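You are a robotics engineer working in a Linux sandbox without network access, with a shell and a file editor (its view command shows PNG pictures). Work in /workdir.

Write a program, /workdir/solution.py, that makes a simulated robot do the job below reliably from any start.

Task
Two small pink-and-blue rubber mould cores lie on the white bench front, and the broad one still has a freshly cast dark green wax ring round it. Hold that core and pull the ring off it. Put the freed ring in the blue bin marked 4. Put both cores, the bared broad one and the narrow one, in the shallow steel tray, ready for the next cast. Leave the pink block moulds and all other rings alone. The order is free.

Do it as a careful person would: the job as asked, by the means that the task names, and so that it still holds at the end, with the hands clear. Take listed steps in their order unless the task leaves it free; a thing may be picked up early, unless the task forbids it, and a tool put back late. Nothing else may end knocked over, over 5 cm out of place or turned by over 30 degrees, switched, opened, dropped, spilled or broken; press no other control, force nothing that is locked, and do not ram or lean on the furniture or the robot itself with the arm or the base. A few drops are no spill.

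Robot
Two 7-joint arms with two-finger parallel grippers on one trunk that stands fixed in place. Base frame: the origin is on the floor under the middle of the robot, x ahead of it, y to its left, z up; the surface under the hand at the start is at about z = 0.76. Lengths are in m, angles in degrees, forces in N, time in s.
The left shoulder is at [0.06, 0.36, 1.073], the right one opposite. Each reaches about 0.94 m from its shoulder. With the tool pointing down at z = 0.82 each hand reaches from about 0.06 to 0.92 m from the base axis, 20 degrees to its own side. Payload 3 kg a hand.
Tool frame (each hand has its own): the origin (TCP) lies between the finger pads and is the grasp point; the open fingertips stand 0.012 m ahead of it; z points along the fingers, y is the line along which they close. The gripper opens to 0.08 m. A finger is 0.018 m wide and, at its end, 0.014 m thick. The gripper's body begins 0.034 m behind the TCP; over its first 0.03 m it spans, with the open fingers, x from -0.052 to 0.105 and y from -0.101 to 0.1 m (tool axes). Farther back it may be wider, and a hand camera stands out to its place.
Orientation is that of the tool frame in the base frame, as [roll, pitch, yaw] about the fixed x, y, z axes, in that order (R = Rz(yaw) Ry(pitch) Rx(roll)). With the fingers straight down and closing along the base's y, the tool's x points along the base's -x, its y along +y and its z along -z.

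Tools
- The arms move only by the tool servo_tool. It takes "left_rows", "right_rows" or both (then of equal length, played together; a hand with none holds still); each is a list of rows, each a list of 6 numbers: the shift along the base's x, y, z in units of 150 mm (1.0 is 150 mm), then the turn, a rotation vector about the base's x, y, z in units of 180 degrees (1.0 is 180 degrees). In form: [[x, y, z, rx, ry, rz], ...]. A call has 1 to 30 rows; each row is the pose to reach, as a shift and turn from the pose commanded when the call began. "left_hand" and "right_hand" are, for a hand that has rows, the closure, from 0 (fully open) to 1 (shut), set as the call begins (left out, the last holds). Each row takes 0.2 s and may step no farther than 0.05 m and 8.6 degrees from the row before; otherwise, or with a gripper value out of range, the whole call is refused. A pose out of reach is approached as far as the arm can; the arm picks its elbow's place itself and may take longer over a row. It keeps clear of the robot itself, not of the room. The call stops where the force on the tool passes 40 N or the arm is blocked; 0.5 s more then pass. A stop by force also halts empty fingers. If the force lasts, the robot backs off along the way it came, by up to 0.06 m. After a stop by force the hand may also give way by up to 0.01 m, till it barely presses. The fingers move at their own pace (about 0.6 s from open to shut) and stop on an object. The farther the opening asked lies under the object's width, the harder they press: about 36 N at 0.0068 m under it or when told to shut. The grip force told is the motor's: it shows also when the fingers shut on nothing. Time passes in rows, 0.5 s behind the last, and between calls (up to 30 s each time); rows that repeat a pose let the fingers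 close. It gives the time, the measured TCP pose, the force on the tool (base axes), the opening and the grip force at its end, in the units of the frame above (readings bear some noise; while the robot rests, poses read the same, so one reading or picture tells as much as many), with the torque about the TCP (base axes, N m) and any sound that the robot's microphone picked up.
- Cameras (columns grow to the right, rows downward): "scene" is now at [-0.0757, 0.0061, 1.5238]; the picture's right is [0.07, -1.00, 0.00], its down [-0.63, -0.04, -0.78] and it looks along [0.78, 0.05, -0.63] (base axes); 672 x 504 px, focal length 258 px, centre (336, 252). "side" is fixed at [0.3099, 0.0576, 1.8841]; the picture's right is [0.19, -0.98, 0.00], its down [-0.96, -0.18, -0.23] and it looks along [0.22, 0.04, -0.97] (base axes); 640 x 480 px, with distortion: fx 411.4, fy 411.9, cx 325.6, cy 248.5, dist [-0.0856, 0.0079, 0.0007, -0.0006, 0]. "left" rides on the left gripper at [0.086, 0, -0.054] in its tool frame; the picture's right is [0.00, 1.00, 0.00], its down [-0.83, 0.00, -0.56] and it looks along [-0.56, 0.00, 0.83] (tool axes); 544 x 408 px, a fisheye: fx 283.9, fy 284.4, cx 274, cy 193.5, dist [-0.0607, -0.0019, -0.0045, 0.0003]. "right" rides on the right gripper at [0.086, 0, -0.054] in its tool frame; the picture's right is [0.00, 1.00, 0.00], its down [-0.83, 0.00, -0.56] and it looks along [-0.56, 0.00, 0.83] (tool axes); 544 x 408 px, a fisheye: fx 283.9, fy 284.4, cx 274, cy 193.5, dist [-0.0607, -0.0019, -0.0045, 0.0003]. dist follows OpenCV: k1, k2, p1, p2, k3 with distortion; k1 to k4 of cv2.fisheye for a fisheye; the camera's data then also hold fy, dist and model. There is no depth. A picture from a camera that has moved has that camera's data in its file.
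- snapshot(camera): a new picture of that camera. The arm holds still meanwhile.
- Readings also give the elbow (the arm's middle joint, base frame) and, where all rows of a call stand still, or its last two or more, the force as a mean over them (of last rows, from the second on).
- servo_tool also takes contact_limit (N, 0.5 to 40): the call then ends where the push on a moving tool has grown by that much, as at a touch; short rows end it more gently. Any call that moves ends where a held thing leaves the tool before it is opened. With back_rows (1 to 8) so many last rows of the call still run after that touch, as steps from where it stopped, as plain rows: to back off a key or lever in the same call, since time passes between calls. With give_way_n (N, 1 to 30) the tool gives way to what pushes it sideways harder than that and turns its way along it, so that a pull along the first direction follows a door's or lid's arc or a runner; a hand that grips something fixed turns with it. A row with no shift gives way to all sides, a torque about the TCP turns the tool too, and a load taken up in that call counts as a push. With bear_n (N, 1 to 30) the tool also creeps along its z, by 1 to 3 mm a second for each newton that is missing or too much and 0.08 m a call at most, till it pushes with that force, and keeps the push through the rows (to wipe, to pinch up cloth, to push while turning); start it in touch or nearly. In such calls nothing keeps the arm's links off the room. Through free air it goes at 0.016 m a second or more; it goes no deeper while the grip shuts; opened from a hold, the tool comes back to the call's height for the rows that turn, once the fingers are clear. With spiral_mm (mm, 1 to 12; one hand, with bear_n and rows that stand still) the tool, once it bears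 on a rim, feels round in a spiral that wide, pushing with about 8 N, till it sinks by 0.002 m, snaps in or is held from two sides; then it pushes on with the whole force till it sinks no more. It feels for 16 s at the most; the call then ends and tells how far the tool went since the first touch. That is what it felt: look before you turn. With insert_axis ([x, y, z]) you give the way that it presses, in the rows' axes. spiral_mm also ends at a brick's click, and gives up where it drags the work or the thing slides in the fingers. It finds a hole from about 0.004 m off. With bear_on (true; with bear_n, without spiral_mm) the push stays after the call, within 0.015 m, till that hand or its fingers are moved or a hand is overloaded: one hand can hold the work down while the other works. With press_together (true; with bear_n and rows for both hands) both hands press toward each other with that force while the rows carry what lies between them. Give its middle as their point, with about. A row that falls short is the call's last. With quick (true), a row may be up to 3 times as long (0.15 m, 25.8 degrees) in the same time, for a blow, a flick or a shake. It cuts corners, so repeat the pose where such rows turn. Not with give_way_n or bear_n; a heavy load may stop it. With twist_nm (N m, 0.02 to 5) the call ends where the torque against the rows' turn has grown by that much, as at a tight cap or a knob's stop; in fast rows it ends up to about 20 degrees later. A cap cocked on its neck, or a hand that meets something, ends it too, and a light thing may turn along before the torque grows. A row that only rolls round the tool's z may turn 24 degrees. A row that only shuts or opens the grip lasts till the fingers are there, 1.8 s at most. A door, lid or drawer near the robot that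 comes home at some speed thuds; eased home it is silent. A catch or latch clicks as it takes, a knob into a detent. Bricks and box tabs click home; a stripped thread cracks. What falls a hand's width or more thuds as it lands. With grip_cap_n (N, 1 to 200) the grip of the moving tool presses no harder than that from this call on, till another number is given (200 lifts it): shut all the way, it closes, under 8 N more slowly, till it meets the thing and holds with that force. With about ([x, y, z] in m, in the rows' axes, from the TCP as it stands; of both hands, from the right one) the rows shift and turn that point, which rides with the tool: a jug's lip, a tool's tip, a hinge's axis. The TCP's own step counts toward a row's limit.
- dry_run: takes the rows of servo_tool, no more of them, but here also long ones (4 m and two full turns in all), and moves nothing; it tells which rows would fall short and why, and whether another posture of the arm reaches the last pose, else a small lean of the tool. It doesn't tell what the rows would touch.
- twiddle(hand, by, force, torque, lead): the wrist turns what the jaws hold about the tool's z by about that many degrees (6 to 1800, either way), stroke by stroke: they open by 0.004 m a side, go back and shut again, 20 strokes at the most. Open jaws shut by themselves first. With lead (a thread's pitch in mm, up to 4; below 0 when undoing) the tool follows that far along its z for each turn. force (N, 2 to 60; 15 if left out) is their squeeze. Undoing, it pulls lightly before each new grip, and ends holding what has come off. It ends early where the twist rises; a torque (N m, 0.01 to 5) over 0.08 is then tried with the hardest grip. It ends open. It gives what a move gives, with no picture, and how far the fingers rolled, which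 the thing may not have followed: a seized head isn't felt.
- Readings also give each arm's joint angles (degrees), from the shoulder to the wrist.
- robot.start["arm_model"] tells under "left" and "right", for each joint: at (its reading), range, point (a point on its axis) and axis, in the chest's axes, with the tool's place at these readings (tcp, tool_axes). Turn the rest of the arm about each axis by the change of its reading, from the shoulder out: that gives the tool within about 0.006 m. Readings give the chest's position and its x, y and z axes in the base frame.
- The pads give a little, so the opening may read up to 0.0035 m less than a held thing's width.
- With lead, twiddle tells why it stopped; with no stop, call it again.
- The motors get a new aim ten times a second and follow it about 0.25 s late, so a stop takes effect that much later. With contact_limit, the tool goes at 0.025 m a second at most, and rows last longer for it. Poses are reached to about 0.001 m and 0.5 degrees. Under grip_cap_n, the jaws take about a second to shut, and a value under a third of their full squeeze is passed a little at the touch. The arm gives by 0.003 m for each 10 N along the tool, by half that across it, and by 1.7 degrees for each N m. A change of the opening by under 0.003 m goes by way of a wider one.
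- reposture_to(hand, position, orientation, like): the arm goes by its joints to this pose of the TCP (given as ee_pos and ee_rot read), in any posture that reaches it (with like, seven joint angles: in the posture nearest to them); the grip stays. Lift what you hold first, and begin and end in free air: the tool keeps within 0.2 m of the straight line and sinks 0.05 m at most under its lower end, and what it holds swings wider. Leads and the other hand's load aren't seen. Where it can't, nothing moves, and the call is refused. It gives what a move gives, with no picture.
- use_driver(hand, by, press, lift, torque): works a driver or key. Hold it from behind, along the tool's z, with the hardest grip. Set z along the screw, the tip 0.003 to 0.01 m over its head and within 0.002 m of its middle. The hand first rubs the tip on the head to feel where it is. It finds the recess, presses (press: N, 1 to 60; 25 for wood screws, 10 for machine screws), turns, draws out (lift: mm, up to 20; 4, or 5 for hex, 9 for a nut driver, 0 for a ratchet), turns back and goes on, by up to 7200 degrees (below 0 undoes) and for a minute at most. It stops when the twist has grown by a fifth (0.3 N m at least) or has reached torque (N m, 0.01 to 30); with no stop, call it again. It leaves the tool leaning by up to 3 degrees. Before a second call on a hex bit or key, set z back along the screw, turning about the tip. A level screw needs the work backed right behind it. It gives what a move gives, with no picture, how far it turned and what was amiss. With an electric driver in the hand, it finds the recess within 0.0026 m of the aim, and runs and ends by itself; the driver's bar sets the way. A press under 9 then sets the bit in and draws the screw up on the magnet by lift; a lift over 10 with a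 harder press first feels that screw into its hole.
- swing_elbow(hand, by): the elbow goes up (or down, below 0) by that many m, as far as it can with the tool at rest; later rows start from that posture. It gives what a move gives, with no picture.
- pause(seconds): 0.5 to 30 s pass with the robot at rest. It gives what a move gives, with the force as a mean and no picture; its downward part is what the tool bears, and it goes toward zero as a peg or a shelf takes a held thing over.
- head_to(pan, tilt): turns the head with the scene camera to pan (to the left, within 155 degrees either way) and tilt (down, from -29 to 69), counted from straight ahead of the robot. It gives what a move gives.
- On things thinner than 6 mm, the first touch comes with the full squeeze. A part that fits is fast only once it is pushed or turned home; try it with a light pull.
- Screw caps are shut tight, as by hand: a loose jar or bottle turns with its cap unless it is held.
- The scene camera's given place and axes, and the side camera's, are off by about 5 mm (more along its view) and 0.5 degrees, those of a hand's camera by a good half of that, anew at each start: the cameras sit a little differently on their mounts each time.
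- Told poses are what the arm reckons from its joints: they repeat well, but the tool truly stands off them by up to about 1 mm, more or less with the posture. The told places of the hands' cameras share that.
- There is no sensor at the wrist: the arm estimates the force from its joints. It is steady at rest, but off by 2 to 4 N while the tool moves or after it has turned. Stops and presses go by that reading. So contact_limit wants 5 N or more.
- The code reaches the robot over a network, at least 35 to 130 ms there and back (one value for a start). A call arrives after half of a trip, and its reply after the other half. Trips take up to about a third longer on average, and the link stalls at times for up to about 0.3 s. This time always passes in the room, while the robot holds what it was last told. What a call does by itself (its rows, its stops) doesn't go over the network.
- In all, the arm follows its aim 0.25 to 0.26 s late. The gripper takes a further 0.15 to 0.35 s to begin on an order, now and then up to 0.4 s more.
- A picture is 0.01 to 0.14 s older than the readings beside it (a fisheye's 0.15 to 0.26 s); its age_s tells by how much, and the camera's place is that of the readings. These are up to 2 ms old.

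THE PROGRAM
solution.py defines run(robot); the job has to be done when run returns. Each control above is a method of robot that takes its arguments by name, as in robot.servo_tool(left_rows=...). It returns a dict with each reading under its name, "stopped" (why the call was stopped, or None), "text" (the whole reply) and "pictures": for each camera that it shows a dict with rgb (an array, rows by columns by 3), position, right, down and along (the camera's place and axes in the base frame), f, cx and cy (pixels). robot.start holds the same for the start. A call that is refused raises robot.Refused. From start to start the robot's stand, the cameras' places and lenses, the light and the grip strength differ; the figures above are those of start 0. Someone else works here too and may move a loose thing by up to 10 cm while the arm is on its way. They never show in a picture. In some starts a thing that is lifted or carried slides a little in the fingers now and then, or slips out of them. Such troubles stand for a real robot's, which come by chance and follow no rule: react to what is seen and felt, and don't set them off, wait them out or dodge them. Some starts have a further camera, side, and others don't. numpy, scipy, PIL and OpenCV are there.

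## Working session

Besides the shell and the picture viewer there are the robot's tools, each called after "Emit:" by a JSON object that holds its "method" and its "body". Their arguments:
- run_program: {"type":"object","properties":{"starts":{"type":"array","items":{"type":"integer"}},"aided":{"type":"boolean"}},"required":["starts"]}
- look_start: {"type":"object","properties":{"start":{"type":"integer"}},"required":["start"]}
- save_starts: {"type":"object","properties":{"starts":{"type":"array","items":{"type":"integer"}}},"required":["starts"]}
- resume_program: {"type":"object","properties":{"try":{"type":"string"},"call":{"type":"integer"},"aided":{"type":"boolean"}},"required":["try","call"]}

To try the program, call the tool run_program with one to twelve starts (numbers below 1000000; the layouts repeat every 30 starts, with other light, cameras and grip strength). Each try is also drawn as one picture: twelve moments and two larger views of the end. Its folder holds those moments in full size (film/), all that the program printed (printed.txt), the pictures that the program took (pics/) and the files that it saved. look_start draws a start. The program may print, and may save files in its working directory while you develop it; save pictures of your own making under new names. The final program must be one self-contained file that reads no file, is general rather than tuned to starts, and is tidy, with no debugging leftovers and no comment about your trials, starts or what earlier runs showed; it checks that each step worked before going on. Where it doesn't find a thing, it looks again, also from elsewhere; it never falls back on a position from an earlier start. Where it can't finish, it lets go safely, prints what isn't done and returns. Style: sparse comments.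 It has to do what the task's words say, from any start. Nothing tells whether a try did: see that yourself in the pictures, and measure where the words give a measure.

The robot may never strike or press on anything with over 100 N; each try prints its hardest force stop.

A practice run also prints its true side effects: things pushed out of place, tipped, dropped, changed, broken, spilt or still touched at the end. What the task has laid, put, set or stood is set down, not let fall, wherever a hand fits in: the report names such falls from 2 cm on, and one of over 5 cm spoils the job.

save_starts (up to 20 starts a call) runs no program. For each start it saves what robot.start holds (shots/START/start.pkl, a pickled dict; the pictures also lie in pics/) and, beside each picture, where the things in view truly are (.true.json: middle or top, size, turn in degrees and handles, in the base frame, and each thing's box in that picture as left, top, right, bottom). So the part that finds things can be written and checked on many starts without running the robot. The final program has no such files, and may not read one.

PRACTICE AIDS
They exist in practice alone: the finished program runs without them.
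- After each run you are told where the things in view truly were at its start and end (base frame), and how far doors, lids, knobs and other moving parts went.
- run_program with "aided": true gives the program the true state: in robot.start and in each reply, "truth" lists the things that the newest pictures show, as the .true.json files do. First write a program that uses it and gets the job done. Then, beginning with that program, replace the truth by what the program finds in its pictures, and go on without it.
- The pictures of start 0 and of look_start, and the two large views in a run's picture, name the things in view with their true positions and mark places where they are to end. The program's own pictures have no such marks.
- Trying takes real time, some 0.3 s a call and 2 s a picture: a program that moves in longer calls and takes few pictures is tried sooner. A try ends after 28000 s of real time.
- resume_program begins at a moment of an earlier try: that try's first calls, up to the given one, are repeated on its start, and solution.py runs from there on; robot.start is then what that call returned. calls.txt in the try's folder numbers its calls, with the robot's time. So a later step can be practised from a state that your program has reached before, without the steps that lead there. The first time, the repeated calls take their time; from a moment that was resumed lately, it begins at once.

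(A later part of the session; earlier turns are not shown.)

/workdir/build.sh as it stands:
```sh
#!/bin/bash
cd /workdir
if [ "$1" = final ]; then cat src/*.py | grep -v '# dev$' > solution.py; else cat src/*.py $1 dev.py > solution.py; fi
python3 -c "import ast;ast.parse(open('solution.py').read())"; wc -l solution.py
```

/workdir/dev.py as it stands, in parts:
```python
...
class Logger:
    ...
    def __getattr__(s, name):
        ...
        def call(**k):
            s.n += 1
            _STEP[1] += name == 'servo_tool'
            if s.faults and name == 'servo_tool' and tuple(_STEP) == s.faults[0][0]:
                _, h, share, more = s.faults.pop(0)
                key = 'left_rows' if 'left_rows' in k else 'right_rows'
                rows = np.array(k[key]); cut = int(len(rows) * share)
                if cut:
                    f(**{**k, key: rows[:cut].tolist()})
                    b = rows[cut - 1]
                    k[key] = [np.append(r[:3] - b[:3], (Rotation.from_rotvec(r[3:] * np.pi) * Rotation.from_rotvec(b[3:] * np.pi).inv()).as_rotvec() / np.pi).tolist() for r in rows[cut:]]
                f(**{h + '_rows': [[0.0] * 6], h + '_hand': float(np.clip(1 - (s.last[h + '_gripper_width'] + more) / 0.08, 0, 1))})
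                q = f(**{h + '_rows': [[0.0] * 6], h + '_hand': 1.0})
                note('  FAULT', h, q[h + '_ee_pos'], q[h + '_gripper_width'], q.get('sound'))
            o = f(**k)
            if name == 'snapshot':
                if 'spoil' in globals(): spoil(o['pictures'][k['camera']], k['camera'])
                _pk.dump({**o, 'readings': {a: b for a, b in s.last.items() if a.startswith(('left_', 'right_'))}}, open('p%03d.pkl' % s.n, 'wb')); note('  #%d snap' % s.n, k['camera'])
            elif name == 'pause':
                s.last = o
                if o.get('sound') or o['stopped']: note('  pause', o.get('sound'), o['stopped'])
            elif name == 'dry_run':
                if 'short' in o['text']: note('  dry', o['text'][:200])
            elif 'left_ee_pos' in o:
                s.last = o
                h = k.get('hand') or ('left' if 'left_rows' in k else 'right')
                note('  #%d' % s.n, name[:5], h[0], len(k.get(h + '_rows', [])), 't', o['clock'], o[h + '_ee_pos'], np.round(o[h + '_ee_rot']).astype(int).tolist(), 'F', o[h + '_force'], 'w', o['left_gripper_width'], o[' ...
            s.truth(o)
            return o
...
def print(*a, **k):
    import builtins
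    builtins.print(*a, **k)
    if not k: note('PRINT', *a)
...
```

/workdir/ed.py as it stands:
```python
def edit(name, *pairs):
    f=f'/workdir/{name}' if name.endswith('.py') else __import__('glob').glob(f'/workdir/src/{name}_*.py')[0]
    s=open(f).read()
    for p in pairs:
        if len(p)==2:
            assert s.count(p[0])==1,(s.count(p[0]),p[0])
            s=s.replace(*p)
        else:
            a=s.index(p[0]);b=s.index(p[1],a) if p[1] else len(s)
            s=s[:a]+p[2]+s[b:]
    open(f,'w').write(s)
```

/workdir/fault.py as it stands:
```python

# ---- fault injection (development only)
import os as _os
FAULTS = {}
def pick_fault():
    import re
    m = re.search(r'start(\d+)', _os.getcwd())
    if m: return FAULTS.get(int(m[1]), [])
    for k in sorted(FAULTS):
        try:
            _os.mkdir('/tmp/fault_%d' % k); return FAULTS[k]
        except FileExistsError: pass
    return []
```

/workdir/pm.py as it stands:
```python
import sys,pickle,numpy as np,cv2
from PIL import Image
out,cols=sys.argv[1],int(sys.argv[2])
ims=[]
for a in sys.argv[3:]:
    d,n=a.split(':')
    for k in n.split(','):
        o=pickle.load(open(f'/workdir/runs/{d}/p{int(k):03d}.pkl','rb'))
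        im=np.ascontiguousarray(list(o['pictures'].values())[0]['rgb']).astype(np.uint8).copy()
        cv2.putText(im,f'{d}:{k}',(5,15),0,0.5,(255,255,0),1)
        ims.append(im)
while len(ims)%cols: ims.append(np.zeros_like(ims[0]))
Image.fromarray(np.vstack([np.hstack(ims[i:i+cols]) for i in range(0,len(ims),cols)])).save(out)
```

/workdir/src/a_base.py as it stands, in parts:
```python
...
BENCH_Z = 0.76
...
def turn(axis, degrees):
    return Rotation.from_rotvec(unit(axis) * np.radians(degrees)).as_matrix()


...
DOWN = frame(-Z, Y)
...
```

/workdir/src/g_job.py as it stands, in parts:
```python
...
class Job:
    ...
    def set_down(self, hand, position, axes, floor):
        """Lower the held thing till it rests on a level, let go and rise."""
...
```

View /workdir/runs/019_start1037/film.png

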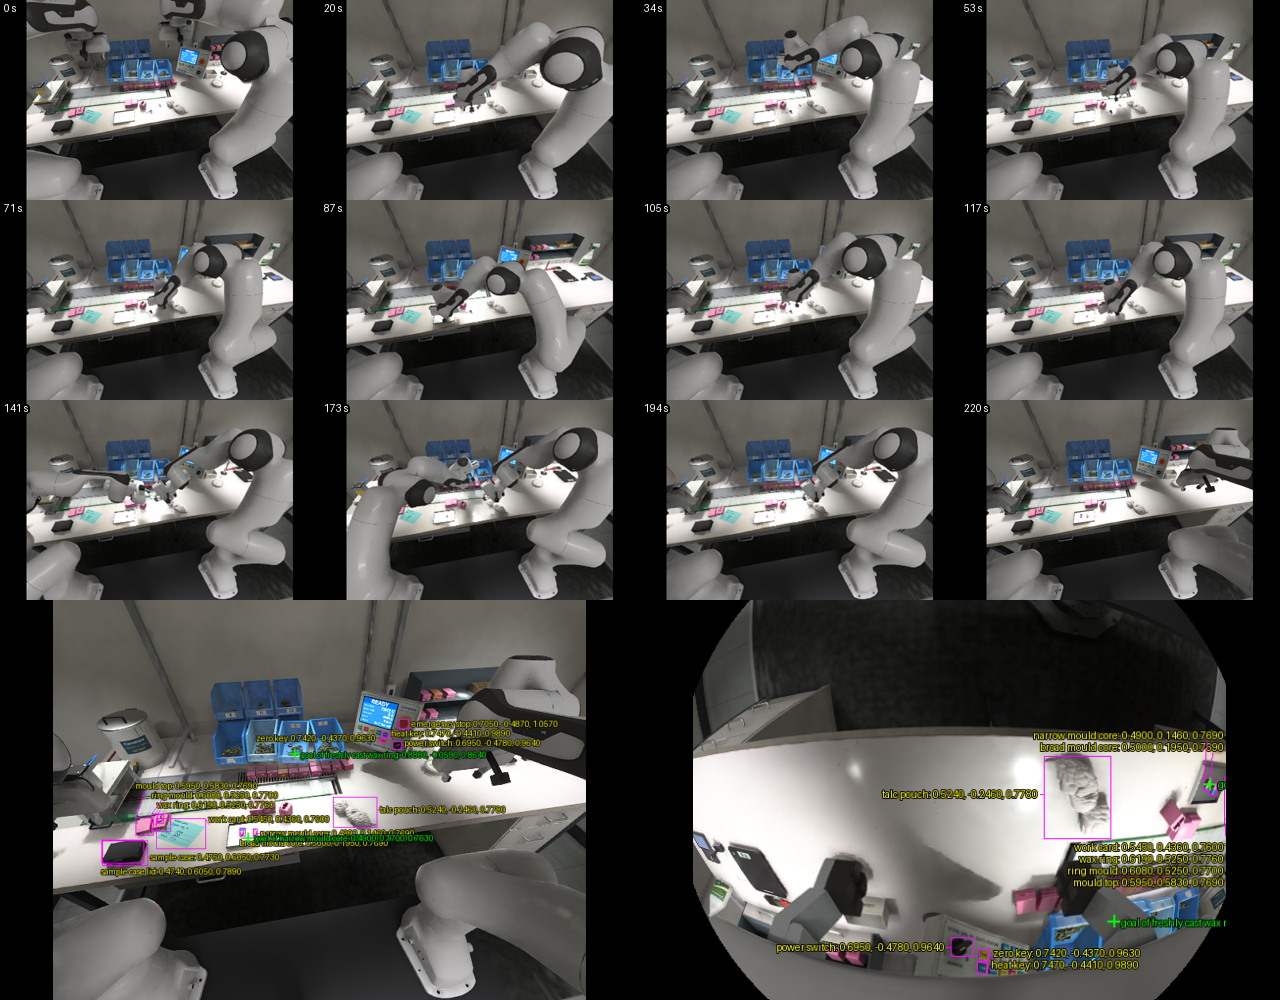

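```bash
cd /workdir; for s in 1036 1037; do grep -B1 -E '^bin|^new wax' runs/019_start$s/log.txt | grep snap | tr -d '\n'; echo; done; grep -E 'bin place' runs/019_start1036/log.txt; sed -n '/STEP ring bin_ring/,/STEP broad/p' runs/019_start1036/log.txt | grep servo | cut -c1-100
```

```text
  #20 snap right  #23 snap right  #26 snap right  #113 snap left  #124 snap left
  #20 snap right  #23 snap right  #26 snap right  #119 snap left  #130 snap left
   bin place 45 28 4.6 [-0.075  -0.024   0.0561] [-0.0147  0.015   0.0487] [0.     0.0292 0.    ]
   bin place 55 28 7.8 [-0.075  -0.018   0.0541] [-0.0229  0.0113  0.0464] [0.     0.0292 0.    ]
  #111 servo l 6 t 148.4 [0.6582, -0.0797, 0.9733] [-180, 30, 171] F [-0.6, 0.9, 1.5] w 0.0042 0.017
  #115 servo l 5 t 153.2 [0.6799, -0.1072, 0.9641] [-153, 38, -153] F [-0.6, 1.0, 1.4] w 0.0042 0.01
  #116 servo l 25 t 158.8 [0.7487, -0.1186, 0.9544] [-153, 38, -153] F [2.2, -1.4, 1.5] w 0.0042 0.0
  #117 servo l 13 t 161.9 [0.7484, -0.1194, 0.9204] [-153, 38, -153] F [-0.6, 0.1, -0.9] w 0.0042 0.
  #118 servo l 10 t 164.5 [0.7486, -0.1192, 0.9134] [-153, 38, -153] F [0.2, 0.6, 2.5] w 0.0042 0.01
  #119 servo l 1 t 165.9 [0.7483, -0.1192, 0.912] [-153, 38, -153] F [-0.7, 0.5, 0.2] w 0.0132 0.017
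  #120 servo l 11 t 168.7 [0.7536, -0.0905, 0.9118] [-153, 38, -153] F [1.5, 0.3, -1.0] w 0.0132 0.0
  #121 servo l 10 t 171.2 [0.6793, -0.108, 0.975] [-152, 38, -153] F [1.1, -0.3, -0.4] w 0.0132 0.01
  #122 servo l 6 t 173.1 [0.7745, -0.0576, 1.0577] [-180, 20, 170] F [1.0, 0.2, -1.1] w 0.0801 0.017
  #125 servo l 6 t 176.2 [0.6085, -0.0721, 1.0282] [180, 0, -180] F [1.0, 0.5, -0.5] w 0.0801 0.0171
```

```bash
cd /workdir; python3 pm.py v/a.png 3 019_start1036:26,113,124
```

```text
(no output)
```

View /workdir/v/a.png

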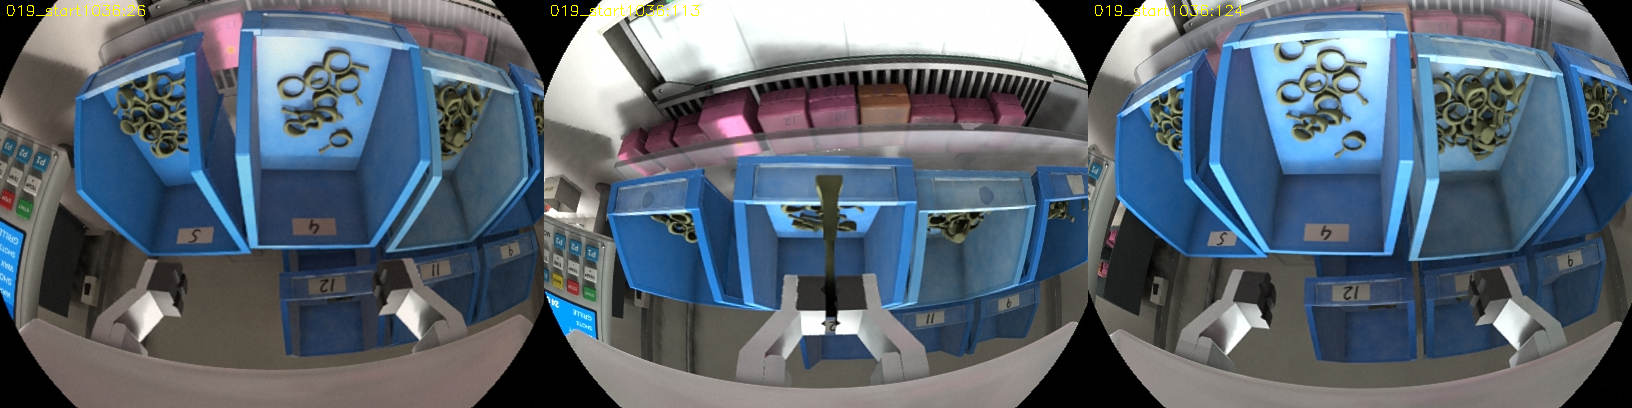

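```bash
cd /workdir; cat > /tmp/e.py <<'E'
from ed import edit
edit('dev.py',("""                f(**{h + '_rows': [[0.0] * 6], h + '_hand': float(np.clip(1 - (s.last[h + '_gripper_width'] + more) / 0.08, 0, 1))})
""","""                f(**{h + '_rows': [[0.0] * 6], h + '_hand': float(np.clip(1 - (s.last[h + '_gripper_width'] + abs(more)) / 0.08, 0, 1))})
                if more < 0:
                    f(**k); k[key] = [[0.0] * 6]
"""))
E
PYTHONPATH=. python3 /tmp/e.py; cat > f1.py <<'E'
FAULTS.update({220: [(('cast pull_ring', 9), 'right', 0, -0.012)], 221: [(('cast pull_ring', 9), 'left', 0.25, -0.008)], 222: [(('cast pull_ring', 10), 'left', 0, 0.008)],
 212: [(('ring bin_ring', 1), 'left', 0.4, 0.008)], 224: [(('ring bin_ring', 3), 'right', 0.2, 0.02)]})
if '223' in _os.getcwd():
    _bin_ring = Job.bin_ring
    def bin_ring(self, hand):
        Job.bin_ring = _bin_ring
        self.set_down(hand, self.last_seen['cast'] + (-0.03, 0.08, 0), turn(Y, -28) @ DOWN, BENCH_Z)
    Job.bin_ring = bin_ring
E
./build.sh "fault.py f1.py"
```

```text
1467 solution.py
```

Emit:
{"method": "run_program", "body": {"starts": [212,220,221,222,223,224], "aided": true}}

```text
start 212: the program ran to its end; ended at 245 s after 168 calls; force stops 0; side effects: freshly cast wax ring was let fall 2 cm into its place; picture: runs/020_start212/film.png
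truly, at the start (base frame, m): broad mould core middle [0.498, -0.042, 0.769], turned 22.0 degrees; freshly cast wax ring middle [0.502, -0.026, 0.772], turned 22.0 degrees; parts bin marked four top [0.88, -0.058, 0.864], turned -100.0 degrees; steel ring tray top [0.49, 0.17, 0.763], turned -90.0 degrees; narrow mould core middle [0.562, -0.124, 0.766], turned -79.0 degrees; emergency stop middle [0.705, -0.487, 1.057], slid to 0.0 (shut 0.0, open 0.007); heat key middle [0.747, -0.44, 0.989], slid to -0.0 (shut 0.0, open 0.002); fan key middle [0.767, -0.418, 0.989], slid to -0.0 (shut 0.0, open 0.002); power switch middle [0.695, -0.478, 0.964], turned to 90.0 degrees (shut 0.0, open 90.0); back key middle [0.786, -0.397, 0.989], slid to -0.0 (shut 0.0, open 0.002); zero key middle [0.743, -0.437, 0.963], slid to -0.0 (shut 0.0, open 0.002); time minus key middle [0.762, -0.415, 0.963], slid to -0.0 (shut 0.0, open 0.002); stop key middle [0.806, -0.375, 0.989], slid to -0.0 (shut 0.0, open 0.002); time plus key middle [0.782, -0.393, 0.963], slid to -0.0 (shut 0.0, open 0.002); start key middle [0.826, -0.353, 0.989], slid to -0.0 (shut 0.0, open 0.002); temp minus key middle [0.802, -0.371, 0.963], slid to -0.0 (shut 0.0, open 0.002)
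truly, at the end (base frame, m): broad mould core middle [0.498, 0.197, 0.769], turned 180.0 degrees; freshly cast wax ring middle [0.83, -0.067, 0.877], turned -68.0 degrees; parts bin marked four top [0.88, -0.058, 0.864], turned -100.0 degrees; steel ring tray top [0.49, 0.17, 0.763], turned -90.0 degrees; narrow mould core middle [0.491, 0.148, 0.769], turned -91.0 degrees; sample case lid middle [0.474, 0.605, 0.789], turned to -0.0 degrees (shut 0.0, open 105.0); emergency stop middle [0.705, -0.487, 1.057], slid to 0.0 (shut 0.0, open 0.007); sample case middle [0.475, 0.605, 0.773], turned -90.0 degrees; power switch middle [0.695, -0.478, 0.964], turned to 90.0 degrees (shut 0.0, open 90.0); work card middle [0.545, 0.436, 0.76], its own corners [[0.534, 0.526, 0.76], [0.464, 0.395, 0.761], [0.557, 0.346, 0.76], [0.626, 0.477, 0.76]], 100% lying open; wax ring middle [0.619, 0.526, 0.776], turned -87.0 degrees; ring mould middle [0.607, 0.525, 0.77], turned -87.0 degrees; heat key middle [0.747, -0.44, 0.989], slid to -0.0 (shut 0.0, open 0.002); zero key middle [0.743, -0.437, 0.963], slid to -0.0 (shut 0.0, open 0.002); mould top middle [0.595, 0.583, 0.769], turned -79.0 degrees; talc pouch middle [0.524, -0.246, 0.778]
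truly, parts that move: emergency stop slides from 0 (shut) to 7 (open) mm: 0 at the start, 0 to 0 on the way, 0 at the end; heat key slides from 0 (shut) to 2 (open) mm: -0 at the start, -0 to -0 on the way, -0 at the end; fan key slides from 0 (shut) to 2 (open) mm: -0 at the start, -0 to -0 on the way, -0 at the end; power switch turns from 0 (shut) to 90 (open) degrees: 90 at the start, 90 to 90 on the way, 90 at the end; back key slides from 0 (shut) to 2 (open) mm: -0 at the start, -0 to -0 on the way, -0 at the end; zero key slides from 0 (shut) to 2 (open) mm: -0 at the start, -0 to -0 on the way, -0 at the end; time minus key slides from 0 (shut) to 2 (open) mm: -0 at the start, -0 to -0 on the way, -0 at the end; stop key slides from 0 (shut) to 2 (open) mm: -0 at the start, -0 to -0 on the way, -0 at the end
Setback: the wax ring slipped out of the left hand.
Done.

start 220: the program ran to its end; ended at 433 s after 324 calls; force stops 0; side effects: none; picture: runs/020_start220/film.png
truly, at the start (base frame, m): broad mould core middle [0.398, 0.008, 0.769], turned 22.0 degrees; freshly cast wax ring middle [0.402, 0.024, 0.772], turned 22.0 degrees; parts bin marked four top [0.78, -0.008, 0.864], turned -100.0 degrees; steel ring tray top [0.39, 0.22, 0.763], turned -90.0 degrees; narrow mould core middle [0.462, -0.074, 0.766], turned -79.0 degrees; emergency stop middle [0.605, -0.437, 1.057], slid to 0.0 (shut 0.0, open 0.007); stop key middle [0.706, -0.325, 0.989], slid to -0.0 (shut 0.0, open 0.002); back key middle [0.686, -0.347, 0.989], slid to -0.0 (shut 0.0, open 0.002); start key middle [0.726, -0.303, 0.989], slid to -0.0 (shut 0.0, open 0.002); fan key middle [0.667, -0.368, 0.989], slid to -0.0 (shut 0.0, open 0.002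); heat key middle [0.647, -0.39, 0.989], slid to -0.0 (shut 0.0, open 0.002); temp minus key middle [0.702, -0.321, 0.963], slid to -0.0 (shut 0.0, open 0.002); time plus key middle [0.682, -0.343, 0.963], slid to -0.0 (shut 0.0, open 0.002); wax ring middle [0.773, 0.278, 0.896], turned -16.0 degrees; temp plus key middle [0.721, -0.299, 0.963], slid to -0.0 (shut 0.0, open 0.002); time minus key middle [0.662, -0.365, 0.963], slid to -0.0 (shut 0.0, open 0.002)
truly, at the end (base frame, m): broad mould core middle [0.41, -0.04, 0.769], turned -79.0 degrees; freshly cast wax ring middle [0.424, -0.031, 0.771], turned -79.0 degrees; parts bin marked four top [0.78, -0.008, 0.864], turned -100.0 degrees; steel ring tray top [0.39, 0.22, 0.763], turned -90.0 degrees; narrow mould core middle [0.394, 0.198, 0.769], turned -90.0 degrees; emergency stop middle [0.605, -0.437, 1.057], slid to 0.0 (shut 0.0, open 0.007); power switch middle [0.595, -0.428, 0.964], turned to 90.0 degrees (shut 0.0, open 90.0); heat key middle [0.647, -0.39, 0.989], slid to -0.0 (shut 0.0, open 0.002); zero key middle [0.643, -0.387, 0.963], slid to -0.0 (shut 0.0, open 0.002); work card middle [0.445, 0.486, 0.76], its own corners [[0.434, 0.576, 0.76], [0.364, 0.445, 0.761], [0.457, 0.396, 0.76], [0.526, 0.527, 0.76]], 100% lying open; sample case lid middle [0.374, 0.655, 0.789], turned to -0.0 degrees (shut 0.0, open 105.0); fan key middle [0.667, -0.368, 0.989], slid to -0.0 (shut 0.0, open 0.002); time minus key middle [0.662, -0.365, 0.963], slid to -0.0 (shut 0.0, open 0.002); sample case middle [0.375, 0.655, 0.773], turned -90.0 degrees; wax ring middle [0.519, 0.576, 0.776], turned -87.0 degrees; ring mould middle [0.507, 0.575, 0.77], turned -87.0 degrees
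truly, parts that move: emergency stop slides from 0 (shut) to 7 (open) mm: 0 at the start, 0 to 0 on the way, 0 at the end; stop key slides from 0 (shut) to 2 (open) mm: -0 at the start, -0 to -0 on the way, -0 at the end; back key slides from 0 (shut) to 2 (open) mm: -0 at the start, -0 to -0 on the way, -0 at the end; start key slides from 0 (shut) to 2 (open) mm: -0 at the start, -0 to -0 on the way, -0 at the end; fan key slides from 0 (shut) to 2 (open) mm: -0 at the start, -0 to -0 on the way, -0 at the end; heat key slides from 0 (shut) to 2 (open) mm: -0 at the start, -0 to -0 on the way, -0 at the end; temp minus key slides from 0 (shut) to 2 (open) mm: -0 at the start, -0 to -0 on the way, -0 at the end; time plus key slides from 0 (shut) to 2 (open) mm: -0 at the start, -0 to -0 on the way, -0 at the end
Setback: the tray was not found.
Setback: the tray was not found.
Setback: the tray was not found.
Not done: the ring is still on the broad core, and neither is put away.

start 221: the program ran to its end; ended at 247 s after 171 calls; force stops 0; side effects: freshly cast wax ring was let fall 4 cm into its place; picture: runs/020_start221/film.png
truly, at the start (base frame, m): broad mould core middle [0.448, -0.092, 0.769], turned 22.0 degrees; freshly cast wax ring middle [0.452, -0.076, 0.772], turned 22.0 degrees; parts bin marked four top [0.83, -0.108, 0.864], turned -100.0 degrees; steel ring tray top [0.44, 0.12, 0.763], turned -90.0 degrees; narrow mould core middle [0.512, -0.174, 0.766], turned -79.0 degrees; emergency stop middle [0.655, -0.537, 1.057], slid to 0.0 (shut 0.0, open 0.007); back key middle [0.736, -0.447, 0.989], slid to -0.0 (shut 0.0, open 0.002); stop key middle [0.756, -0.425, 0.989], slid to -0.0 (shut 0.0,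 open 0.002); fan key middle [0.717, -0.468, 0.989], slid to -0.0 (shut 0.0, open 0.002); start key middle [0.776, -0.403, 0.989], slid to -0.0 (shut 0.0, open 0.002); heat key middle [0.697, -0.49, 0.989], slid to -0.0 (shut 0.0, open 0.002); time plus key middle [0.732, -0.443, 0.963], slid to -0.0 (shut 0.0, open 0.002); temp minus key middle [0.752, -0.421, 0.963], slid to -0.0 (shut 0.0, open 0.002); time minus key middle [0.712, -0.465, 0.963], slid to -0.0 (shut 0.0, open 0.002); temp plus key middle [0.771, -0.399, 0.963], slid to -0.0 (shut 0.0, open 0.002); zero key middle [0.693, -0.487, 0.963], slid to -0.0 (shut 0.0, open 0.002)
truly, at the end (base frame, m): broad mould core middle [0.449, 0.145, 0.769], turned 179.0 degrees; freshly cast wax ring middle [0.782, -0.121, 0.872], turned 78.0 degrees; parts bin marked four top [0.83, -0.108, 0.864], turned -100.0 degrees; steel ring tray top [0.44, 0.12, 0.763], turned -90.0 degrees; narrow mould core middle [0.44, 0.097, 0.769], turned -90.0 degrees; emergency stop middle [0.655, -0.537, 1.057], slid to 0.0 (shut 0.0, open 0.007); sample case lid middle [0.424, 0.555, 0.789], turned to -0.0 degrees (shut 0.0, open 105.0); power switch middle [0.645, -0.528, 0.964], turned to 90.0 degrees (shut 0.0, open 90.0); sample case middle [0.425, 0.555, 0.773], turned -90.0 degrees; heat key middle [0.697, -0.49, 0.989], slid to -0.0 (shut 0.0, open 0.002); zero key middle [0.693, -0.487, 0.963], slid to -0.0 (shut 0.0, open 0.002); work card middle [0.495, 0.386, 0.76], its own corners [[0.484, 0.476, 0.76], [0.414, 0.345, 0.761], [0.507, 0.296, 0.76], [0.576, 0.427, 0.76]], 100% lying open; talc pouch middle [0.465, -0.306, 0.778]; wax ring middle [0.569, 0.476, 0.776], turned -87.0 degrees; ring mould middle [0.557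, 0.475, 0.77], turned -87.0 degrees; mould top middle [0.545, 0.533, 0.769], turned -79.0 degrees
truly, parts that move: emergency stop slides from 0 (shut) to 7 (open) mm: 0 at the start, 0 to 0 on the way, 0 at the end; back key slides from 0 (shut) to 2 (open) mm: -0 at the start, -0 to -0 on the way, -0 at the end; stop key slides from 0 (shut) to 2 (open) mm: -0 at the start, -0 to -0 on the way, -0 at the end; fan key slides from 0 (shut) to 2 (open) mm: -0 at the start, -0 to -0 on the way, -0 at the end; start key slides from 0 (shut) to 2 (open) mm: -0 at the start, -0 to -0 on the way, -0 at the end; heat key slides from 0 (shut) to 2 (open) mm: -0 at the start, -0 to -0 on the way, -0 at the end; time plus key slides from 0 (shut) to 2 (open) mm: -0 at the start, -0 to -0 on the way, -0 at the end; temp minus key slides from 0 (shut) to 2 (open) mm: -0 at the start, -0 to -0 on the way, -0 at the end
Done.

start 222: the program ran to its end; ended at 259 s after 168 calls; force stops 0; side effects: freshly cast wax ring was let fall 3 cm into its place; picture: runs/020_start222/film.png
truly, at the start (base frame, m): broad mould core middle [0.498, -0.042, 0.769], turned 22.0 degrees; freshly cast wax ring middle [0.502, -0.026, 0.772], turned 22.0 degrees; parts bin marked four top [0.88, -0.058, 0.864], turned -100.0 degrees; steel ring tray top [0.49, 0.17, 0.763], turned -90.0 degrees; narrow mould core middle [0.562, -0.124, 0.766], turned -79.0 degrees; emergency stop middle [0.705, -0.487, 1.057], slid to 0.0 (shut 0.0, open 0.007); heat key middle [0.747, -0.44, 0.989], slid to -0.0 (shut 0.0, open 0.002); fan key middle [0.767, -0.418, 0.989], slid to -0.0 (shut 0.0, open 0.002); power switch middle [0.695, -0.478, 0.964], turned to 90.0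 degrees (shut 0.0, open 90.0); back key middle [0.786, -0.397, 0.989], slid to -0.0 (shut 0.0, open 0.002); zero key middle [0.743, -0.437, 0.963], slid to -0.0 (shut 0.0, open 0.002); time minus key middle [0.762, -0.415, 0.963], slid to -0.0 (shut 0.0, open 0.002); stop key middle [0.806, -0.375, 0.989], slid to -0.0 (shut 0.0, open 0.002); time plus key middle [0.782, -0.393, 0.963], slid to -0.0 (shut 0.0, open 0.002); start key middle [0.826, -0.353, 0.989], slid to -0.0 (shut 0.0, open 0.002); temp minus key middle [0.802, -0.371, 0.963], slid to -0.0 (shut 0.0, open 0.002)
truly, at the end (base frame, m): broad mould core middle [0.5, 0.196, 0.769], turned -177.0 degrees; freshly cast wax ring middle [0.835, -0.072, 0.872], turned -93.0 degrees; parts bin marked four top [0.88, -0.058, 0.864], turned -100.0 degrees; steel ring tray top [0.49, 0.17, 0.763], turned -90.0 degrees; narrow mould core middle [0.494, 0.146, 0.769], turned -90.0 degrees; sample case lid middle [0.474, 0.605, 0.789], turned to -0.0 degrees (shut 0.0, open 105.0); emergency stop middle [0.705, -0.487, 1.057], slid to 0.0 (shut 0.0, open 0.007); sample case middle [0.475, 0.605, 0.773], turned -90.0 degrees; power switch middle [0.695, -0.478, 0.964], turned to 90.0 degrees (shut 0.0, open 90.0); work card middle [0.545, 0.436, 0.76], its own corners [[0.534, 0.526, 0.76], [0.464, 0.395, 0.761], [0.557, 0.346, 0.76], [0.626, 0.477, 0.76]], 100% lying open; wax ring middle [0.619, 0.526, 0.776], turned -87.0 degrees; ring mould middle [0.607, 0.525, 0.77], turned -87.0 degrees; heat key middle [0.747, -0.44, 0.989], slid to -0.0 (shut 0.0, open 0.002); zero key middle [0.743, -0.437, 0.963], slid to -0.0 (shut 0.0, open 0.002); mould top middle [0.595, 0.583, 0.769], turned -79.0 degrees;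 talc pouch middle [0.524, -0.246, 0.778]
truly, parts that move: emergency stop slides from 0 (shut) to 7 (open) mm: 0 at the start, 0 to 0 on the way, 0 at the end; heat key slides from 0 (shut) to 2 (open) mm: -0 at the start, -0 to -0 on the way, -0 at the end; fan key slides from 0 (shut) to 2 (open) mm: -0 at the start, -0 to -0 on the way, -0 at the end; power switch turns from 0 (shut) to 90 (open) degrees: 90 at the start, 90 to 90 on the way, 90 at the end; back key slides from 0 (shut) to 2 (open) mm: -0 at the start, -0 to -0 on the way, -0 at the end; zero key slides from 0 (shut) to 2 (open) mm: -0 at the start, -0 to -0 on the way, -0 at the end; time minus key slides from 0 (shut) to 2 (open) mm: -0 at the start, -0 to -0 on the way, -0 at the end; stop key slides from 0 (shut) to 2 (open) mm: -0 at the start, -0 to -0 on the way, -0 at the end
Done.

start 223: the program ran to its end; ended at 265 s after 184 calls; force stops 0; side effects: freshly cast wax ring was let fall 4 cm into its place; picture: runs/020_start223/film.png
truly, at the start (base frame, m): broad mould core middle [0.448, 0.008, 0.769], turned 22.0 degrees; freshly cast wax ring middle [0.452, 0.024, 0.772], turned 22.0 degrees; parts bin marked four top [0.83, -0.008, 0.864], turned -100.0 degrees; steel ring tray top [0.44, 0.22, 0.763], turned -90.0 degrees; narrow mould core middle [0.512, -0.074, 0.766], turned -79.0 degrees; stop key middle [0.756, -0.325, 0.989], slid to -0.0 (shut 0.0, open 0.002); start key middle [0.776, -0.303, 0.989], slid to -0.0 (shut 0.0, open 0.002); back key middle [0.736, -0.347, 0.989], slid to -0.0 (shut 0.0, open 0.002); emergency stop middle [0.655, -0.437, 1.057], slid to 0.0 (shut 0.0, open 0.007); fan key middle [0.717, -0.368,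 0.989], slid to -0.0 (shut 0.0, open 0.002); heat key middle [0.697, -0.39, 0.989], slid to -0.0 (shut 0.0, open 0.002); temp minus key middle [0.752, -0.321, 0.963], slid to -0.0 (shut 0.0, open 0.002); temp plus key middle [0.771, -0.299, 0.963], slid to -0.0 (shut 0.0, open 0.002); time plus key middle [0.732, -0.343, 0.963], slid to -0.0 (shut 0.0, open 0.002); time minus key middle [0.712, -0.365, 0.963], slid to -0.0 (shut 0.0, open 0.002); zero key middle [0.693, -0.387, 0.963], slid to -0.0 (shut 0.0, open 0.002)
truly, at the end (base frame, m): broad mould core middle [0.451, 0.243, 0.769], turned 178.0 degrees; freshly cast wax ring middle [0.778, -0.004, 0.873], turned 120.0 degrees; parts bin marked four top [0.83, -0.008, 0.864], turned -100.0 degrees; steel ring tray top [0.44, 0.22, 0.763], turned -90.0 degrees; narrow mould core middle [0.442, 0.192, 0.769], turned -90.0 degrees; emergency stop middle [0.655, -0.437, 1.057], slid to 0.0 (shut 0.0, open 0.007); power switch middle [0.645, -0.428, 0.964], turned to 90.0 degrees (shut 0.0, open 90.0); sample case lid middle [0.424, 0.655, 0.789], turned to -0.0 degrees (shut 0.0, open 105.0); work card middle [0.495, 0.486, 0.76], its own corners [[0.484, 0.576, 0.76], [0.414, 0.445, 0.761], [0.507, 0.396, 0.76], [0.576, 0.527, 0.76]], 100% lying open; sample case middle [0.425, 0.655, 0.773], turned -90.0 degrees; heat key middle [0.697, -0.39, 0.989], slid to -0.0 (shut 0.0, open 0.002); zero key middle [0.693, -0.387, 0.963], slid to -0.0 (shut 0.0, open 0.002); wax ring middle [0.569, 0.576, 0.776], turned -87.0 degrees; ring mould middle [0.557, 0.575, 0.77], turned -87.0 degrees; fan key middle [0.717, -0.368, 0.989], slid to -0.0 (shut 0.0, open 0.002); time minus key middle [0.712, -0.365, 0.963],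 slid to -0.0 (shut 0.0, open 0.002)
truly, parts that move: stop key slides from 0 (shut) to 2 (open) mm: -0 at the start, -0 to -0 on the way, -0 at the end; start key slides from 0 (shut) to 2 (open) mm: -0 at the start, -0 to -0 on the way, -0 at the end; back key slides from 0 (shut) to 2 (open) mm: -0 at the start, -0 to -0 on the way, -0 at the end; emergency stop slides from 0 (shut) to 7 (open) mm: 0 at the start, 0 to 0 on the way, 0 at the end; fan key slides from 0 (shut) to 2 (open) mm: -0 at the start, -0 to -0 on the way, -0 at the end; heat key slides from 0 (shut) to 2 (open) mm: -0 at the start, -0 to -0 on the way, -0 at the end; temp minus key slides from 0 (shut) to 2 (open) mm: -0 at the start, -0 to -0 on the way, -0 at the end; temp plus key slides from 0 (shut) to 2 (open) mm: -0 at the start, -0 to -0 on the way, -0 at the end
Setback: the wax ring stood upright and was laid flat.
Done.

start 224: the program ran to its end; ended at 401 s after 292 calls; force stops 0; side effects: none; picture: runs/020_start224/film.png
truly, at the start (base frame, m): broad mould core middle [0.448, -0.042, 0.769], turned 22.0 degrees; freshly cast wax ring middle [0.452, -0.026, 0.772], turned 22.0 degrees; parts bin marked four top [0.83, -0.059, 0.864], turned -100.0 degrees; steel ring tray top [0.44, 0.17, 0.763], turned -90.0 degrees; narrow mould core middle [0.512, -0.124, 0.766], turned -79.0 degrees; emergency stop middle [0.655, -0.487, 1.057], slid to 0.0 (shut 0.0, open 0.007); heat key middle [0.697, -0.441, 0.989], slid to -0.0 (shut 0.0, open 0.002); fan key middle [0.716, -0.419, 0.989], slid to -0.0 (shut 0.0, open 0.002); back key middle [0.736, -0.397, 0.989], slid to -0.0 (shut 0.0, open 0.002); stop key middle [0.756, -0.375, 0.989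], slid to -0.0 (shut 0.0, open 0.002); zero key middle [0.692, -0.437, 0.963], slid to -0.0 (shut 0.0, open 0.002); time minus key middle [0.712, -0.415, 0.963], slid to -0.0 (shut 0.0, open 0.002); start key middle [0.776, -0.353, 0.989], slid to -0.0 (shut 0.0, open 0.002); time plus key middle [0.732, -0.393, 0.963], slid to -0.0 (shut 0.0, open 0.002); power switch middle [0.645, -0.478, 0.964], turned to 90.0 degrees (shut 0.0, open 90.0); temp minus key middle [0.752, -0.371, 0.963], slid to -0.0 (shut 0.0, open 0.002)
truly, at the end (base frame, m): broad mould core middle [0.156, 0.121, 0.052], turned -158.0 degrees; freshly cast wax ring middle [0.759, -0.056, 0.868], turned -177.0 degrees; parts bin marked four top [0.83, -0.059, 0.864], turned -100.0 degrees; steel ring tray top [0.44, 0.17, 0.763], turned -90.0 degrees; narrow mould core middle [0.444, 0.146, 0.769], turned -90.0 degrees; emergency stop middle [0.655, -0.487, 1.057], slid to 0.0 (shut 0.0, open 0.007); power switch middle [0.645, -0.478, 0.964], turned to 90.0 degrees (shut 0.0, open 90.0); sample case lid middle [0.424, 0.605, 0.789], turned to -0.0 degrees (shut 0.0, open 105.0); sample case middle [0.425, 0.605, 0.773], turned -90.0 degrees; work card middle [0.495, 0.436, 0.76], its own corners [[0.484, 0.526, 0.76], [0.414, 0.395, 0.761], [0.507, 0.346, 0.76], [0.577, 0.476, 0.76]], 100% lying open; heat key middle [0.697, -0.441, 0.989], slid to -0.0 (shut 0.0, open 0.002); zero key middle [0.692, -0.437, 0.963], slid to -0.0 (shut 0.0, open 0.002); wax ring middle [0.569, 0.525, 0.776], turned -87.0 degrees; ring mould middle [0.558, 0.525, 0.77], turned -87.0 degrees; fan key middle [0.716, -0.419, 0.989], slid to -0.0 (shut 0.0, open 0.002); mould top middle [0.545, 0.583, 0.769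], turned -79.0 degrees
truly, parts that move: emergency stop slides from 0 (shut) to 7 (open) mm: 0 at the start, 0 to 0 on the way, 0 at the end; heat key slides from 0 (shut) to 2 (open) mm: -0 at the start, -0 to -0 on the way, -0 at the end; fan key slides from 0 (shut) to 2 (open) mm: -0 at the start, -0 to -0 on the way, -0 at the end; back key slides from 0 (shut) to 2 (open) mm: -0 at the start, -0 to -0 on the way, -0 at the end; stop key slides from 0 (shut) to 2 (open) mm: -0 at the start, -0 to -0 on the way, -0 at the end; zero key slides from 0 (shut) to 2 (open) mm: -0 at the start, -0 to -0 on the way, -0 at the end; time minus key slides from 0 (shut) to 2 (open) mm: -0 at the start, -0 to -0 on the way, -0 at the end; start key slides from 0 (shut) to 2 (open) mm: -0 at the start, -0 to -0 on the way, -0 at the end
Setback: the broad core slipped out of the right hand.
Setback: the left arm fell short.
Setback: the broad core was not found.
Setback: the broad core was not found.
Setback: the broad core was not found.
Not done: the broad core is not in the tray.
```

```bash
cd /workdir; awk '/FAULT /{p=1} p' runs/020_start220/log.txt | cut -c1-190 | head -26; for s in 221 222 223; do echo == $s; awk '/STEP ring fetch/{p=1} p' runs/020_start$s/log.txt | grep -E 'held|grasps|STEP|T fresh' | cut -c1-190 | tail -11; done
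```

```text
  FAULT right [0.4102, -0.0363, 0.9104] 0.0 None
  #105 servo l 1 t 145.0 [0.4518, -0.0102, 0.9438] [172, 65, 80] F [1.6, 7.3, -0.5] w 0.0044 0.0 q [130, -66, -98, 148, 18, -3, -103] 
      T broad mould core [0.443, -0.032, 0.908] 85.0 86 [0.896, 0.92]
      T freshly cast wax ring [0.453, -0.025, 0.92] 85.0 87 [0.891, 0.949]
  #106 servo l 3 t 146.2 [0.4511, 0.0252, 0.9611] [172, 65, 80] F [0.1, 7.4, -0.8] w 0.0044 0.0 q [121, -63, -94, 151, 17, 1, -102] 
      T broad mould core [0.442, 0.003, 0.925] 85.0 86 [0.913, 0.937]
      T freshly cast wax ring [0.452, 0.01, 0.937] 85.0 86 [0.908, 0.966]
  #108 snap left
held left cast m=0.95 [0.4435 0.0026 0.9256] ypr=[-2. -4. 57.] bot=0.9127 | in hand cast m=0.95 [ 0.0221 -0.0089  0.0355] ypr=[ 90.   1. -58.] bot=0.0007 [0.54, 0.56, 0.56, 0.95]
  #109 servo r 3 t 149.0 [0.4105, -0.0963, 0.9102] [122, -6, -170] F [-0.3, -1.1, 0.4] w 0.0044 0.0 q [6, 4, 14, 148, 77, 59, -49] 
  #110 repos l 0 t 153.2 [0.4511, 0.055, 0.9596] [-180, 0, 180] F [0.9, 0.3, 1.3] w 0.0044 0.0 q [20, 0, 18, 136, 0, 43, 38] 
      T broad mould core [0.429, 0.045, 0.925] 180.0 90 [0.914, 0.936]
      T freshly cast wax ring [0.436, 0.055, 0.936] 180.0 90 [0.907, 0.965]
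  #111 servo r 13 t 156.4 [0.3301, -0.4796, 1.0996] [-180, 0, 180] F [0.8, -2.8, 0.1] w 0.0044 0.0 q [-28, -49, 4, 156, 3, 73, -26] 
  #112 servo l 6 t 158.1 [0.3963, 0.2175, 0.8998] [-180, 0, 180] F [0.7, -1.3, 0.9] w 0.0044 0.0 q [11, -12, 14, 162, 6, 30, 19] 
      T broad mould core [0.374, 0.207, 0.865] 180.0 90 [0.854, 0.876]
      T freshly cast wax ring [0.381, 0.217, 0.876] 180.0 90 [0.847, 0.905]
  #114 snap left
tray [ 0.3876  0.2222 -0.3125] 0.7205
  #115 servo l 2 t 161.3 [0.3972, 0.2221, 0.901] [-180, 0, 180] F [1.0, -1.9, 0.5] w 0.0044 0.0 q [10, -13, 13, 162, 6, 30, 18] 
      T broad mould core [0.375, 0.212, 0.866] 180.0 90 [0.855, 0.877]
      T freshly cast wax ring [0.382, 0.222, 0.877] 180.0 90 [0.848, 0.906]
  #117 snap left
tray [0.3869 0.2228 0.3009] 0.7102
  #118 servo l 2 t 164.5 [0.397, 0.2232, 0.8997] [180, 0, 180] F [0.3, -2.2, 1.7] w 0.0044 0.0 q [10, -12, 13, 162, 5, 30, 19] 
  #120 snap left
== 221
grasps [(0.0, 'right', 0.04), (0.7, 'right', 0.04), (1.0, 'right', 0.04), (1.2, 'left', 0.04)] 0.1214
      T freshly cast wax ring [0.539, -0.215, 0.794] 82.0 176 [0.787, 0.802]
held right ring m=0.96 [ 0.5251 -0.2137  0.7941] ypr=[-113.   90.  -15.] bot=0.7898 | in hand ring m=0.96 [-0.0001 -0.0003  0.009 ] ypr=[-86. -90. 175.] bot=0.0047 [0.96]
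STEP ring bin_ring right
      T freshly cast wax ring [0.676, -0.082, 0.974] 80.0 153 [0.956, 0.991]
held right ring m=0.77 [ 0.6644 -0.081   0.9663] ypr=[-12.  60.  88.] bot=0.9560 | in hand ring m=0.77 [-0.0001 -0.0005  0.0092] ypr=[-69. -89. 158.] bot=0.0048 [0.77]
      T freshly cast wax ring [0.696, -0.104, 0.969] 79.0 128 [0.945, 0.994]
      T freshly cast wax ring [0.765, -0.116, 0.958] 79.0 128 [0.933, 0.983]
      T freshly cast wax ring [0.766, -0.116, 0.924] 79.0 128 [0.9, 0.949]
      T freshly cast wax ring [0.765, -0.116, 0.916] 79.0 128 [0.892, 0.941]
      T freshly cast wax ring [0.782, -0.121, 0.872] 78.0 175 [0.864, 0.88]
== 222
grasps [(1.4, 'right', 0.04), (1.9, 'right', 0.04), (2.6, 'right', 0.04), (2.6, 'right', 0.04)] 0.0262
      T freshly cast wax ring [0.607, -0.084, 0.795] -63.0 6 [0.787, 0.803]
held right ring m=0.93 [ 0.5938 -0.0894  0.7948] ypr=[-47.  87.  20.] bot=0.7903 | in hand ring m=0.93 [-0.0002 -0.0001  0.0084] ypr=[ -67.  -87. -159.] bot=0.0043 [0.93]
STEP ring bin_ring right
      T freshly cast wax ring [0.723, -0.041, 0.974] -138.0 24 [0.958, 0.991]
held right ring m=0.82 [ 0.716  -0.0304  0.9689] ypr=[-15.  62. 130.] bot=0.9593 | in hand ring m=0.82 [-0.0001 -0.      0.0086] ypr=[ -57.  -87. -169.] bot=0.0045 [0.82]
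      T freshly cast wax ring [0.745, -0.063, 0.967] -131.0 49 [0.942, 0.991]
      T freshly cast wax ring [0.815, -0.076, 0.957] -131.0 49 [0.932, 0.981]
      T freshly cast wax ring [0.814, -0.074, 0.923] -131.0 49 [0.898, 0.947]
      T freshly cast wax ring [0.813, -0.075, 0.914] -130.0 49 [0.889, 0.938]
      T freshly cast wax ring [0.835, -0.072, 0.872] -93.0 6 [0.863, 0.88]
== 223
grasps [(3.0, 'right', 0.04), (5.4, 'left', 0.04), (5.6, 'right', 0.04), (6.2, 'left', 0.04)] 0.0082
      T freshly cast wax ring [0.43, 0.078, 0.793] 180.0 177 [0.786, 0.8]
held right ring m=0.90 [0.4307 0.0636 0.7931] ypr=[-24.  77. -24.] bot=0.7875 | in hand ring m=0.90 [-0.0009 -0.      0.0116] ypr=[-49. -73.  97.] bot=0.0036 [0.9]
STEP ring bin_ring right
      T freshly cast wax ring [0.681, 0.026, 0.969] 120.0 168 [0.958, 0.98]
held right ring m=0.74 [0.6693 0.0181 0.9673] ypr=[-47.  68.  14.] bot=0.9604 | in hand ring m=0.74 [-0.001  -0.      0.0116] ypr=[-46. -72.  94.] bot=0.0034 [0.74]
      T freshly cast wax ring [0.704, 0.004, 0.963] 114.0 143 [0.943, 0.984]
      T freshly cast wax ring [0.772, -0.008, 0.954] 113.0 143 [0.933, 0.975]
      T freshly cast wax ring [0.772, -0.008, 0.919] 113.0 143 [0.898, 0.94]
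      T freshly cast wax ring [0.772, -0.008, 0.911] 113.0 143 [0.89, 0.932]
      T freshly cast wax ring [0.778, -0.004, 0.873] 120.0 172 [0.864, 0.882]
```

```bash
cd /workdir; cat > sl.py <<'E'
import re,glob,sys,numpy as np,collections
from scipy.spatial.transform import Rotation as R
def arr(s): return np.array([float(x) for x in s.split()])
D=collections.defaultdict(list)
for d in sorted(sum((glob.glob(f'runs/{a}_start*') for a in sys.argv[1:]),[])):
    step='';prev={}
    for l in open(d+'/log.txt'):
        if l.startswith('STEP'):
            step=' '.join(l.split()[1:3])
            if 'fetch' in step: prev={}
        m=re.match(r'held (\w+) .*in hand (\w+) m=\S+ \[(.*?)\] ypr=\[(.*?)\]',l)
        if m:
            p,r=arr(m[3]),R.from_euler('ZYX',arr(m[4]),degrees=True)
            if m[1] in prev:
                D[step,m[2]].append((round(1000*np.linalg.norm(p-prev[m[1]][0]),1),round(np.degrees((r*prev[m[1]][1].inv()).magnitude())),d[5:]))
            prev[m[1]]=p,r
for k,v in D.items():
    print(k,len(v),'med',np.median([x[0] for x in v]),np.median([x[1] for x in v]),[(float(a),b,c) for a,b,c in sorted(v)[-3:]+sorted(v,key=lambda x:x[1])[-2:]])
E
python3 sl.py 019 013 012 011; grep -il -E 'slip|slid[^ ]|moved' runs/019*/calls.txt runs/019*/printed.txt; ls runs/019_start1030 | grep -v pkl
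```

```text
('cast pull_ring', 'cast') 83 med 0.5 1.0 [(2.9, 2, '011_start101'), (3.0, 2, '013_start734201'), (3.9, 4, '019_start1037'), (2.4, 4, '019_start1041'), (2.8, 10, '012_start102')]
('ring bin_ring', 'ring') 27 med 1.7 2.0 [(6.5, 6, '011_start101'), (6.5, 6, '013_start26'), (8.4, 8, '013_start90210'), (8.4, 8, '013_start90210'), (4.7, 10, '012_start104')]
('broad tray_core', 'broad') 27 med 1.2 1.0 [(2.5, 3, '012_start103'), (2.5, 7, '012_start104'), (4.6, 11, '012_start105'), (2.5, 7, '012_start104'), (4.6, 11, '012_start105')]
('narrow tray_core', 'narrow') 28 med 0.55 1.0 [(3.0, 4, '013_start90210'), (8.9, 7, '013_start25'), (28.2, 18, '013_start26'), (8.9, 7, '013_start25'), (28.2, 18, '013_start26')]
('cast pull_ring', 'broad') 1 med 1.0 4.0 [(1.0, 4, '012_start103'), (1.0, 4, '012_start103')]
calls.txt
film
film.png
log.txt
pics
printed.txt
solution.py
```

```bash
cd /workdir; cat > sl2.py <<'E'
import re,glob,sys,numpy as np,collections
from scipy.spatial.transform import Rotation as R
n=0
for d in sorted(glob.glob('runs/*_start*')):
    try: L=open(d+'/log.txt').read().split('\n')
    except Exception: continue
    if any('FAULT ' in l for l in L) or not any(' T ' in l for l in L): continue
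    cur=None;prev={};any_=False
    for l in L:
        m=re.match(r'  #(\d+) (?:servo|repos) (\w) \d+ t \S+ (\[.*?\]) (\[.*?\]) F \[.*?\] w (\S+) (\S+)',l)
        if m:
            w=float(m[5] if m[2]=='l' else m[6])
            cur=(m[1],m[2],np.array(eval(m[3])),R.from_euler('xyz',eval(m[4]),degrees=True).as_matrix(),w)
        m=re.match(r'      T (narrow|broad|freshly).*? (\[.*?\])',l)
        if m and cur:
            p=np.array(eval(m[2])); q=(p-cur[2])@cur[3]
            want={'narrow':0.014,'broad':0.017,'freshly':0.0044}[m[1]]
            if abs(cur[4]-want)<0.0013 and np.linalg.norm(q)<0.035 and p[2]>0.79 and not (m[1]=='freshly' and p[2]<0.9):
                k=(m[1],cur[1]);any_=True
                if k in prev and np.linalg.norm(q-prev[k])>0.0028: print(d,cur[0],k,(prev[k]*1000).round(1),(q*1000).round(1))
                prev[k]=q
    n+=any_
print(n)
E
python3 sl2.py | tail -30
```

```text
runs/008_start1 73 ('freshly', 'l') [12.4 -0.6 22.3] [ 9.5 -0.5 17.9]
runs/009_start11 73 ('freshly', 'l') [12.3 -0.1 22.1] [10.1  0.2 18.9]
runs/009_start11 74 ('freshly', 'l') [10.1  0.2 18.9] [ 8.3  0.1 16.7]
runs/009_start12 73 ('freshly', 'l') [12.  -0.2 21.7] [10.6  0.1 18.4]
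runs/009_start14 73 ('freshly', 'l') [11.8 -0.4 23. ] [ 8.7  0.8 20.3]
runs/009_start14 78 ('freshly', 'l') [ 8.2  0.5 18.7] [ 5.9 -0.1 15.8]
runs/009_start6 73 ('freshly', 'l') [12.5 -1.2 21.5] [10.9  0.6 18.3]
runs/013_start26 108 ('freshly', 'l') [15.6  0.6 22.6] [13.4  0.2 20.7]
runs/013_start27 114 ('freshly', 'l') [16.4  0.4 23. ] [13.2  0.  18.4]
runs/013_start29 114 ('freshly', 'l') [15.3  0.6 23.3] [12.8  0.1 21.8]
runs/013_start481516 109 ('freshly', 'l') [15.3 -0.3 21.7] [14.  -0.2 19. ]
runs/013_start90210 108 ('freshly', 'l') [16.7 -0.1 23.8] [ 8.1  1.  21.8]
runs/013_start90210 113 ('freshly', 'l') [ 8.7  0.8 21.7] [ 5.4  1.5 19.4]
runs/015_start200 222 ('broad', 'r') [-8.5 -0.8  3.2] [-10.    0.1   8.8]
runs/015_start202 209 ('freshly', 'l') [15.2  0.2 21.3] [13.3 -0.1 18.9]
runs/015_start203 183 ('broad', 'r') [-10.   -0.5   3.3] [-10.5  -0.4   8.7]
runs/016_start200 168 ('broad', 'r') [-9.6 -0.5  3.8] [-9.8 -0.7  9.2]
runs/016_start201 227 ('freshly', 'r') [15.5  0.  23.9] [12.2 -0.6 22.7]
runs/016_start201 233 ('freshly', 'r') [12.1  0.5 22.4] [ 8.8  0.  21.1]
runs/016_start201 237 ('freshly', 'r') [ 8.8  0.  21.1] [ 6.5 -0.  18.6]
runs/016_start202 179 ('broad', 'r') [-9.3  0.5  6.2] [ 6.2 -0.4  4.4]
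runs/016_start202 242 ('freshly', 'r') [15.1  0.5 24. ] [12.   0.4 23. ]
runs/016_start206 153 ('narrow', 'r') [-4.6  0.6  8.9] [ 3.9 -0.7  7. ]
runs/016_start206 156 ('narrow', 'r') [ 3.9 -0.7  7. ] [1.8 0.5 9. ]
46
```

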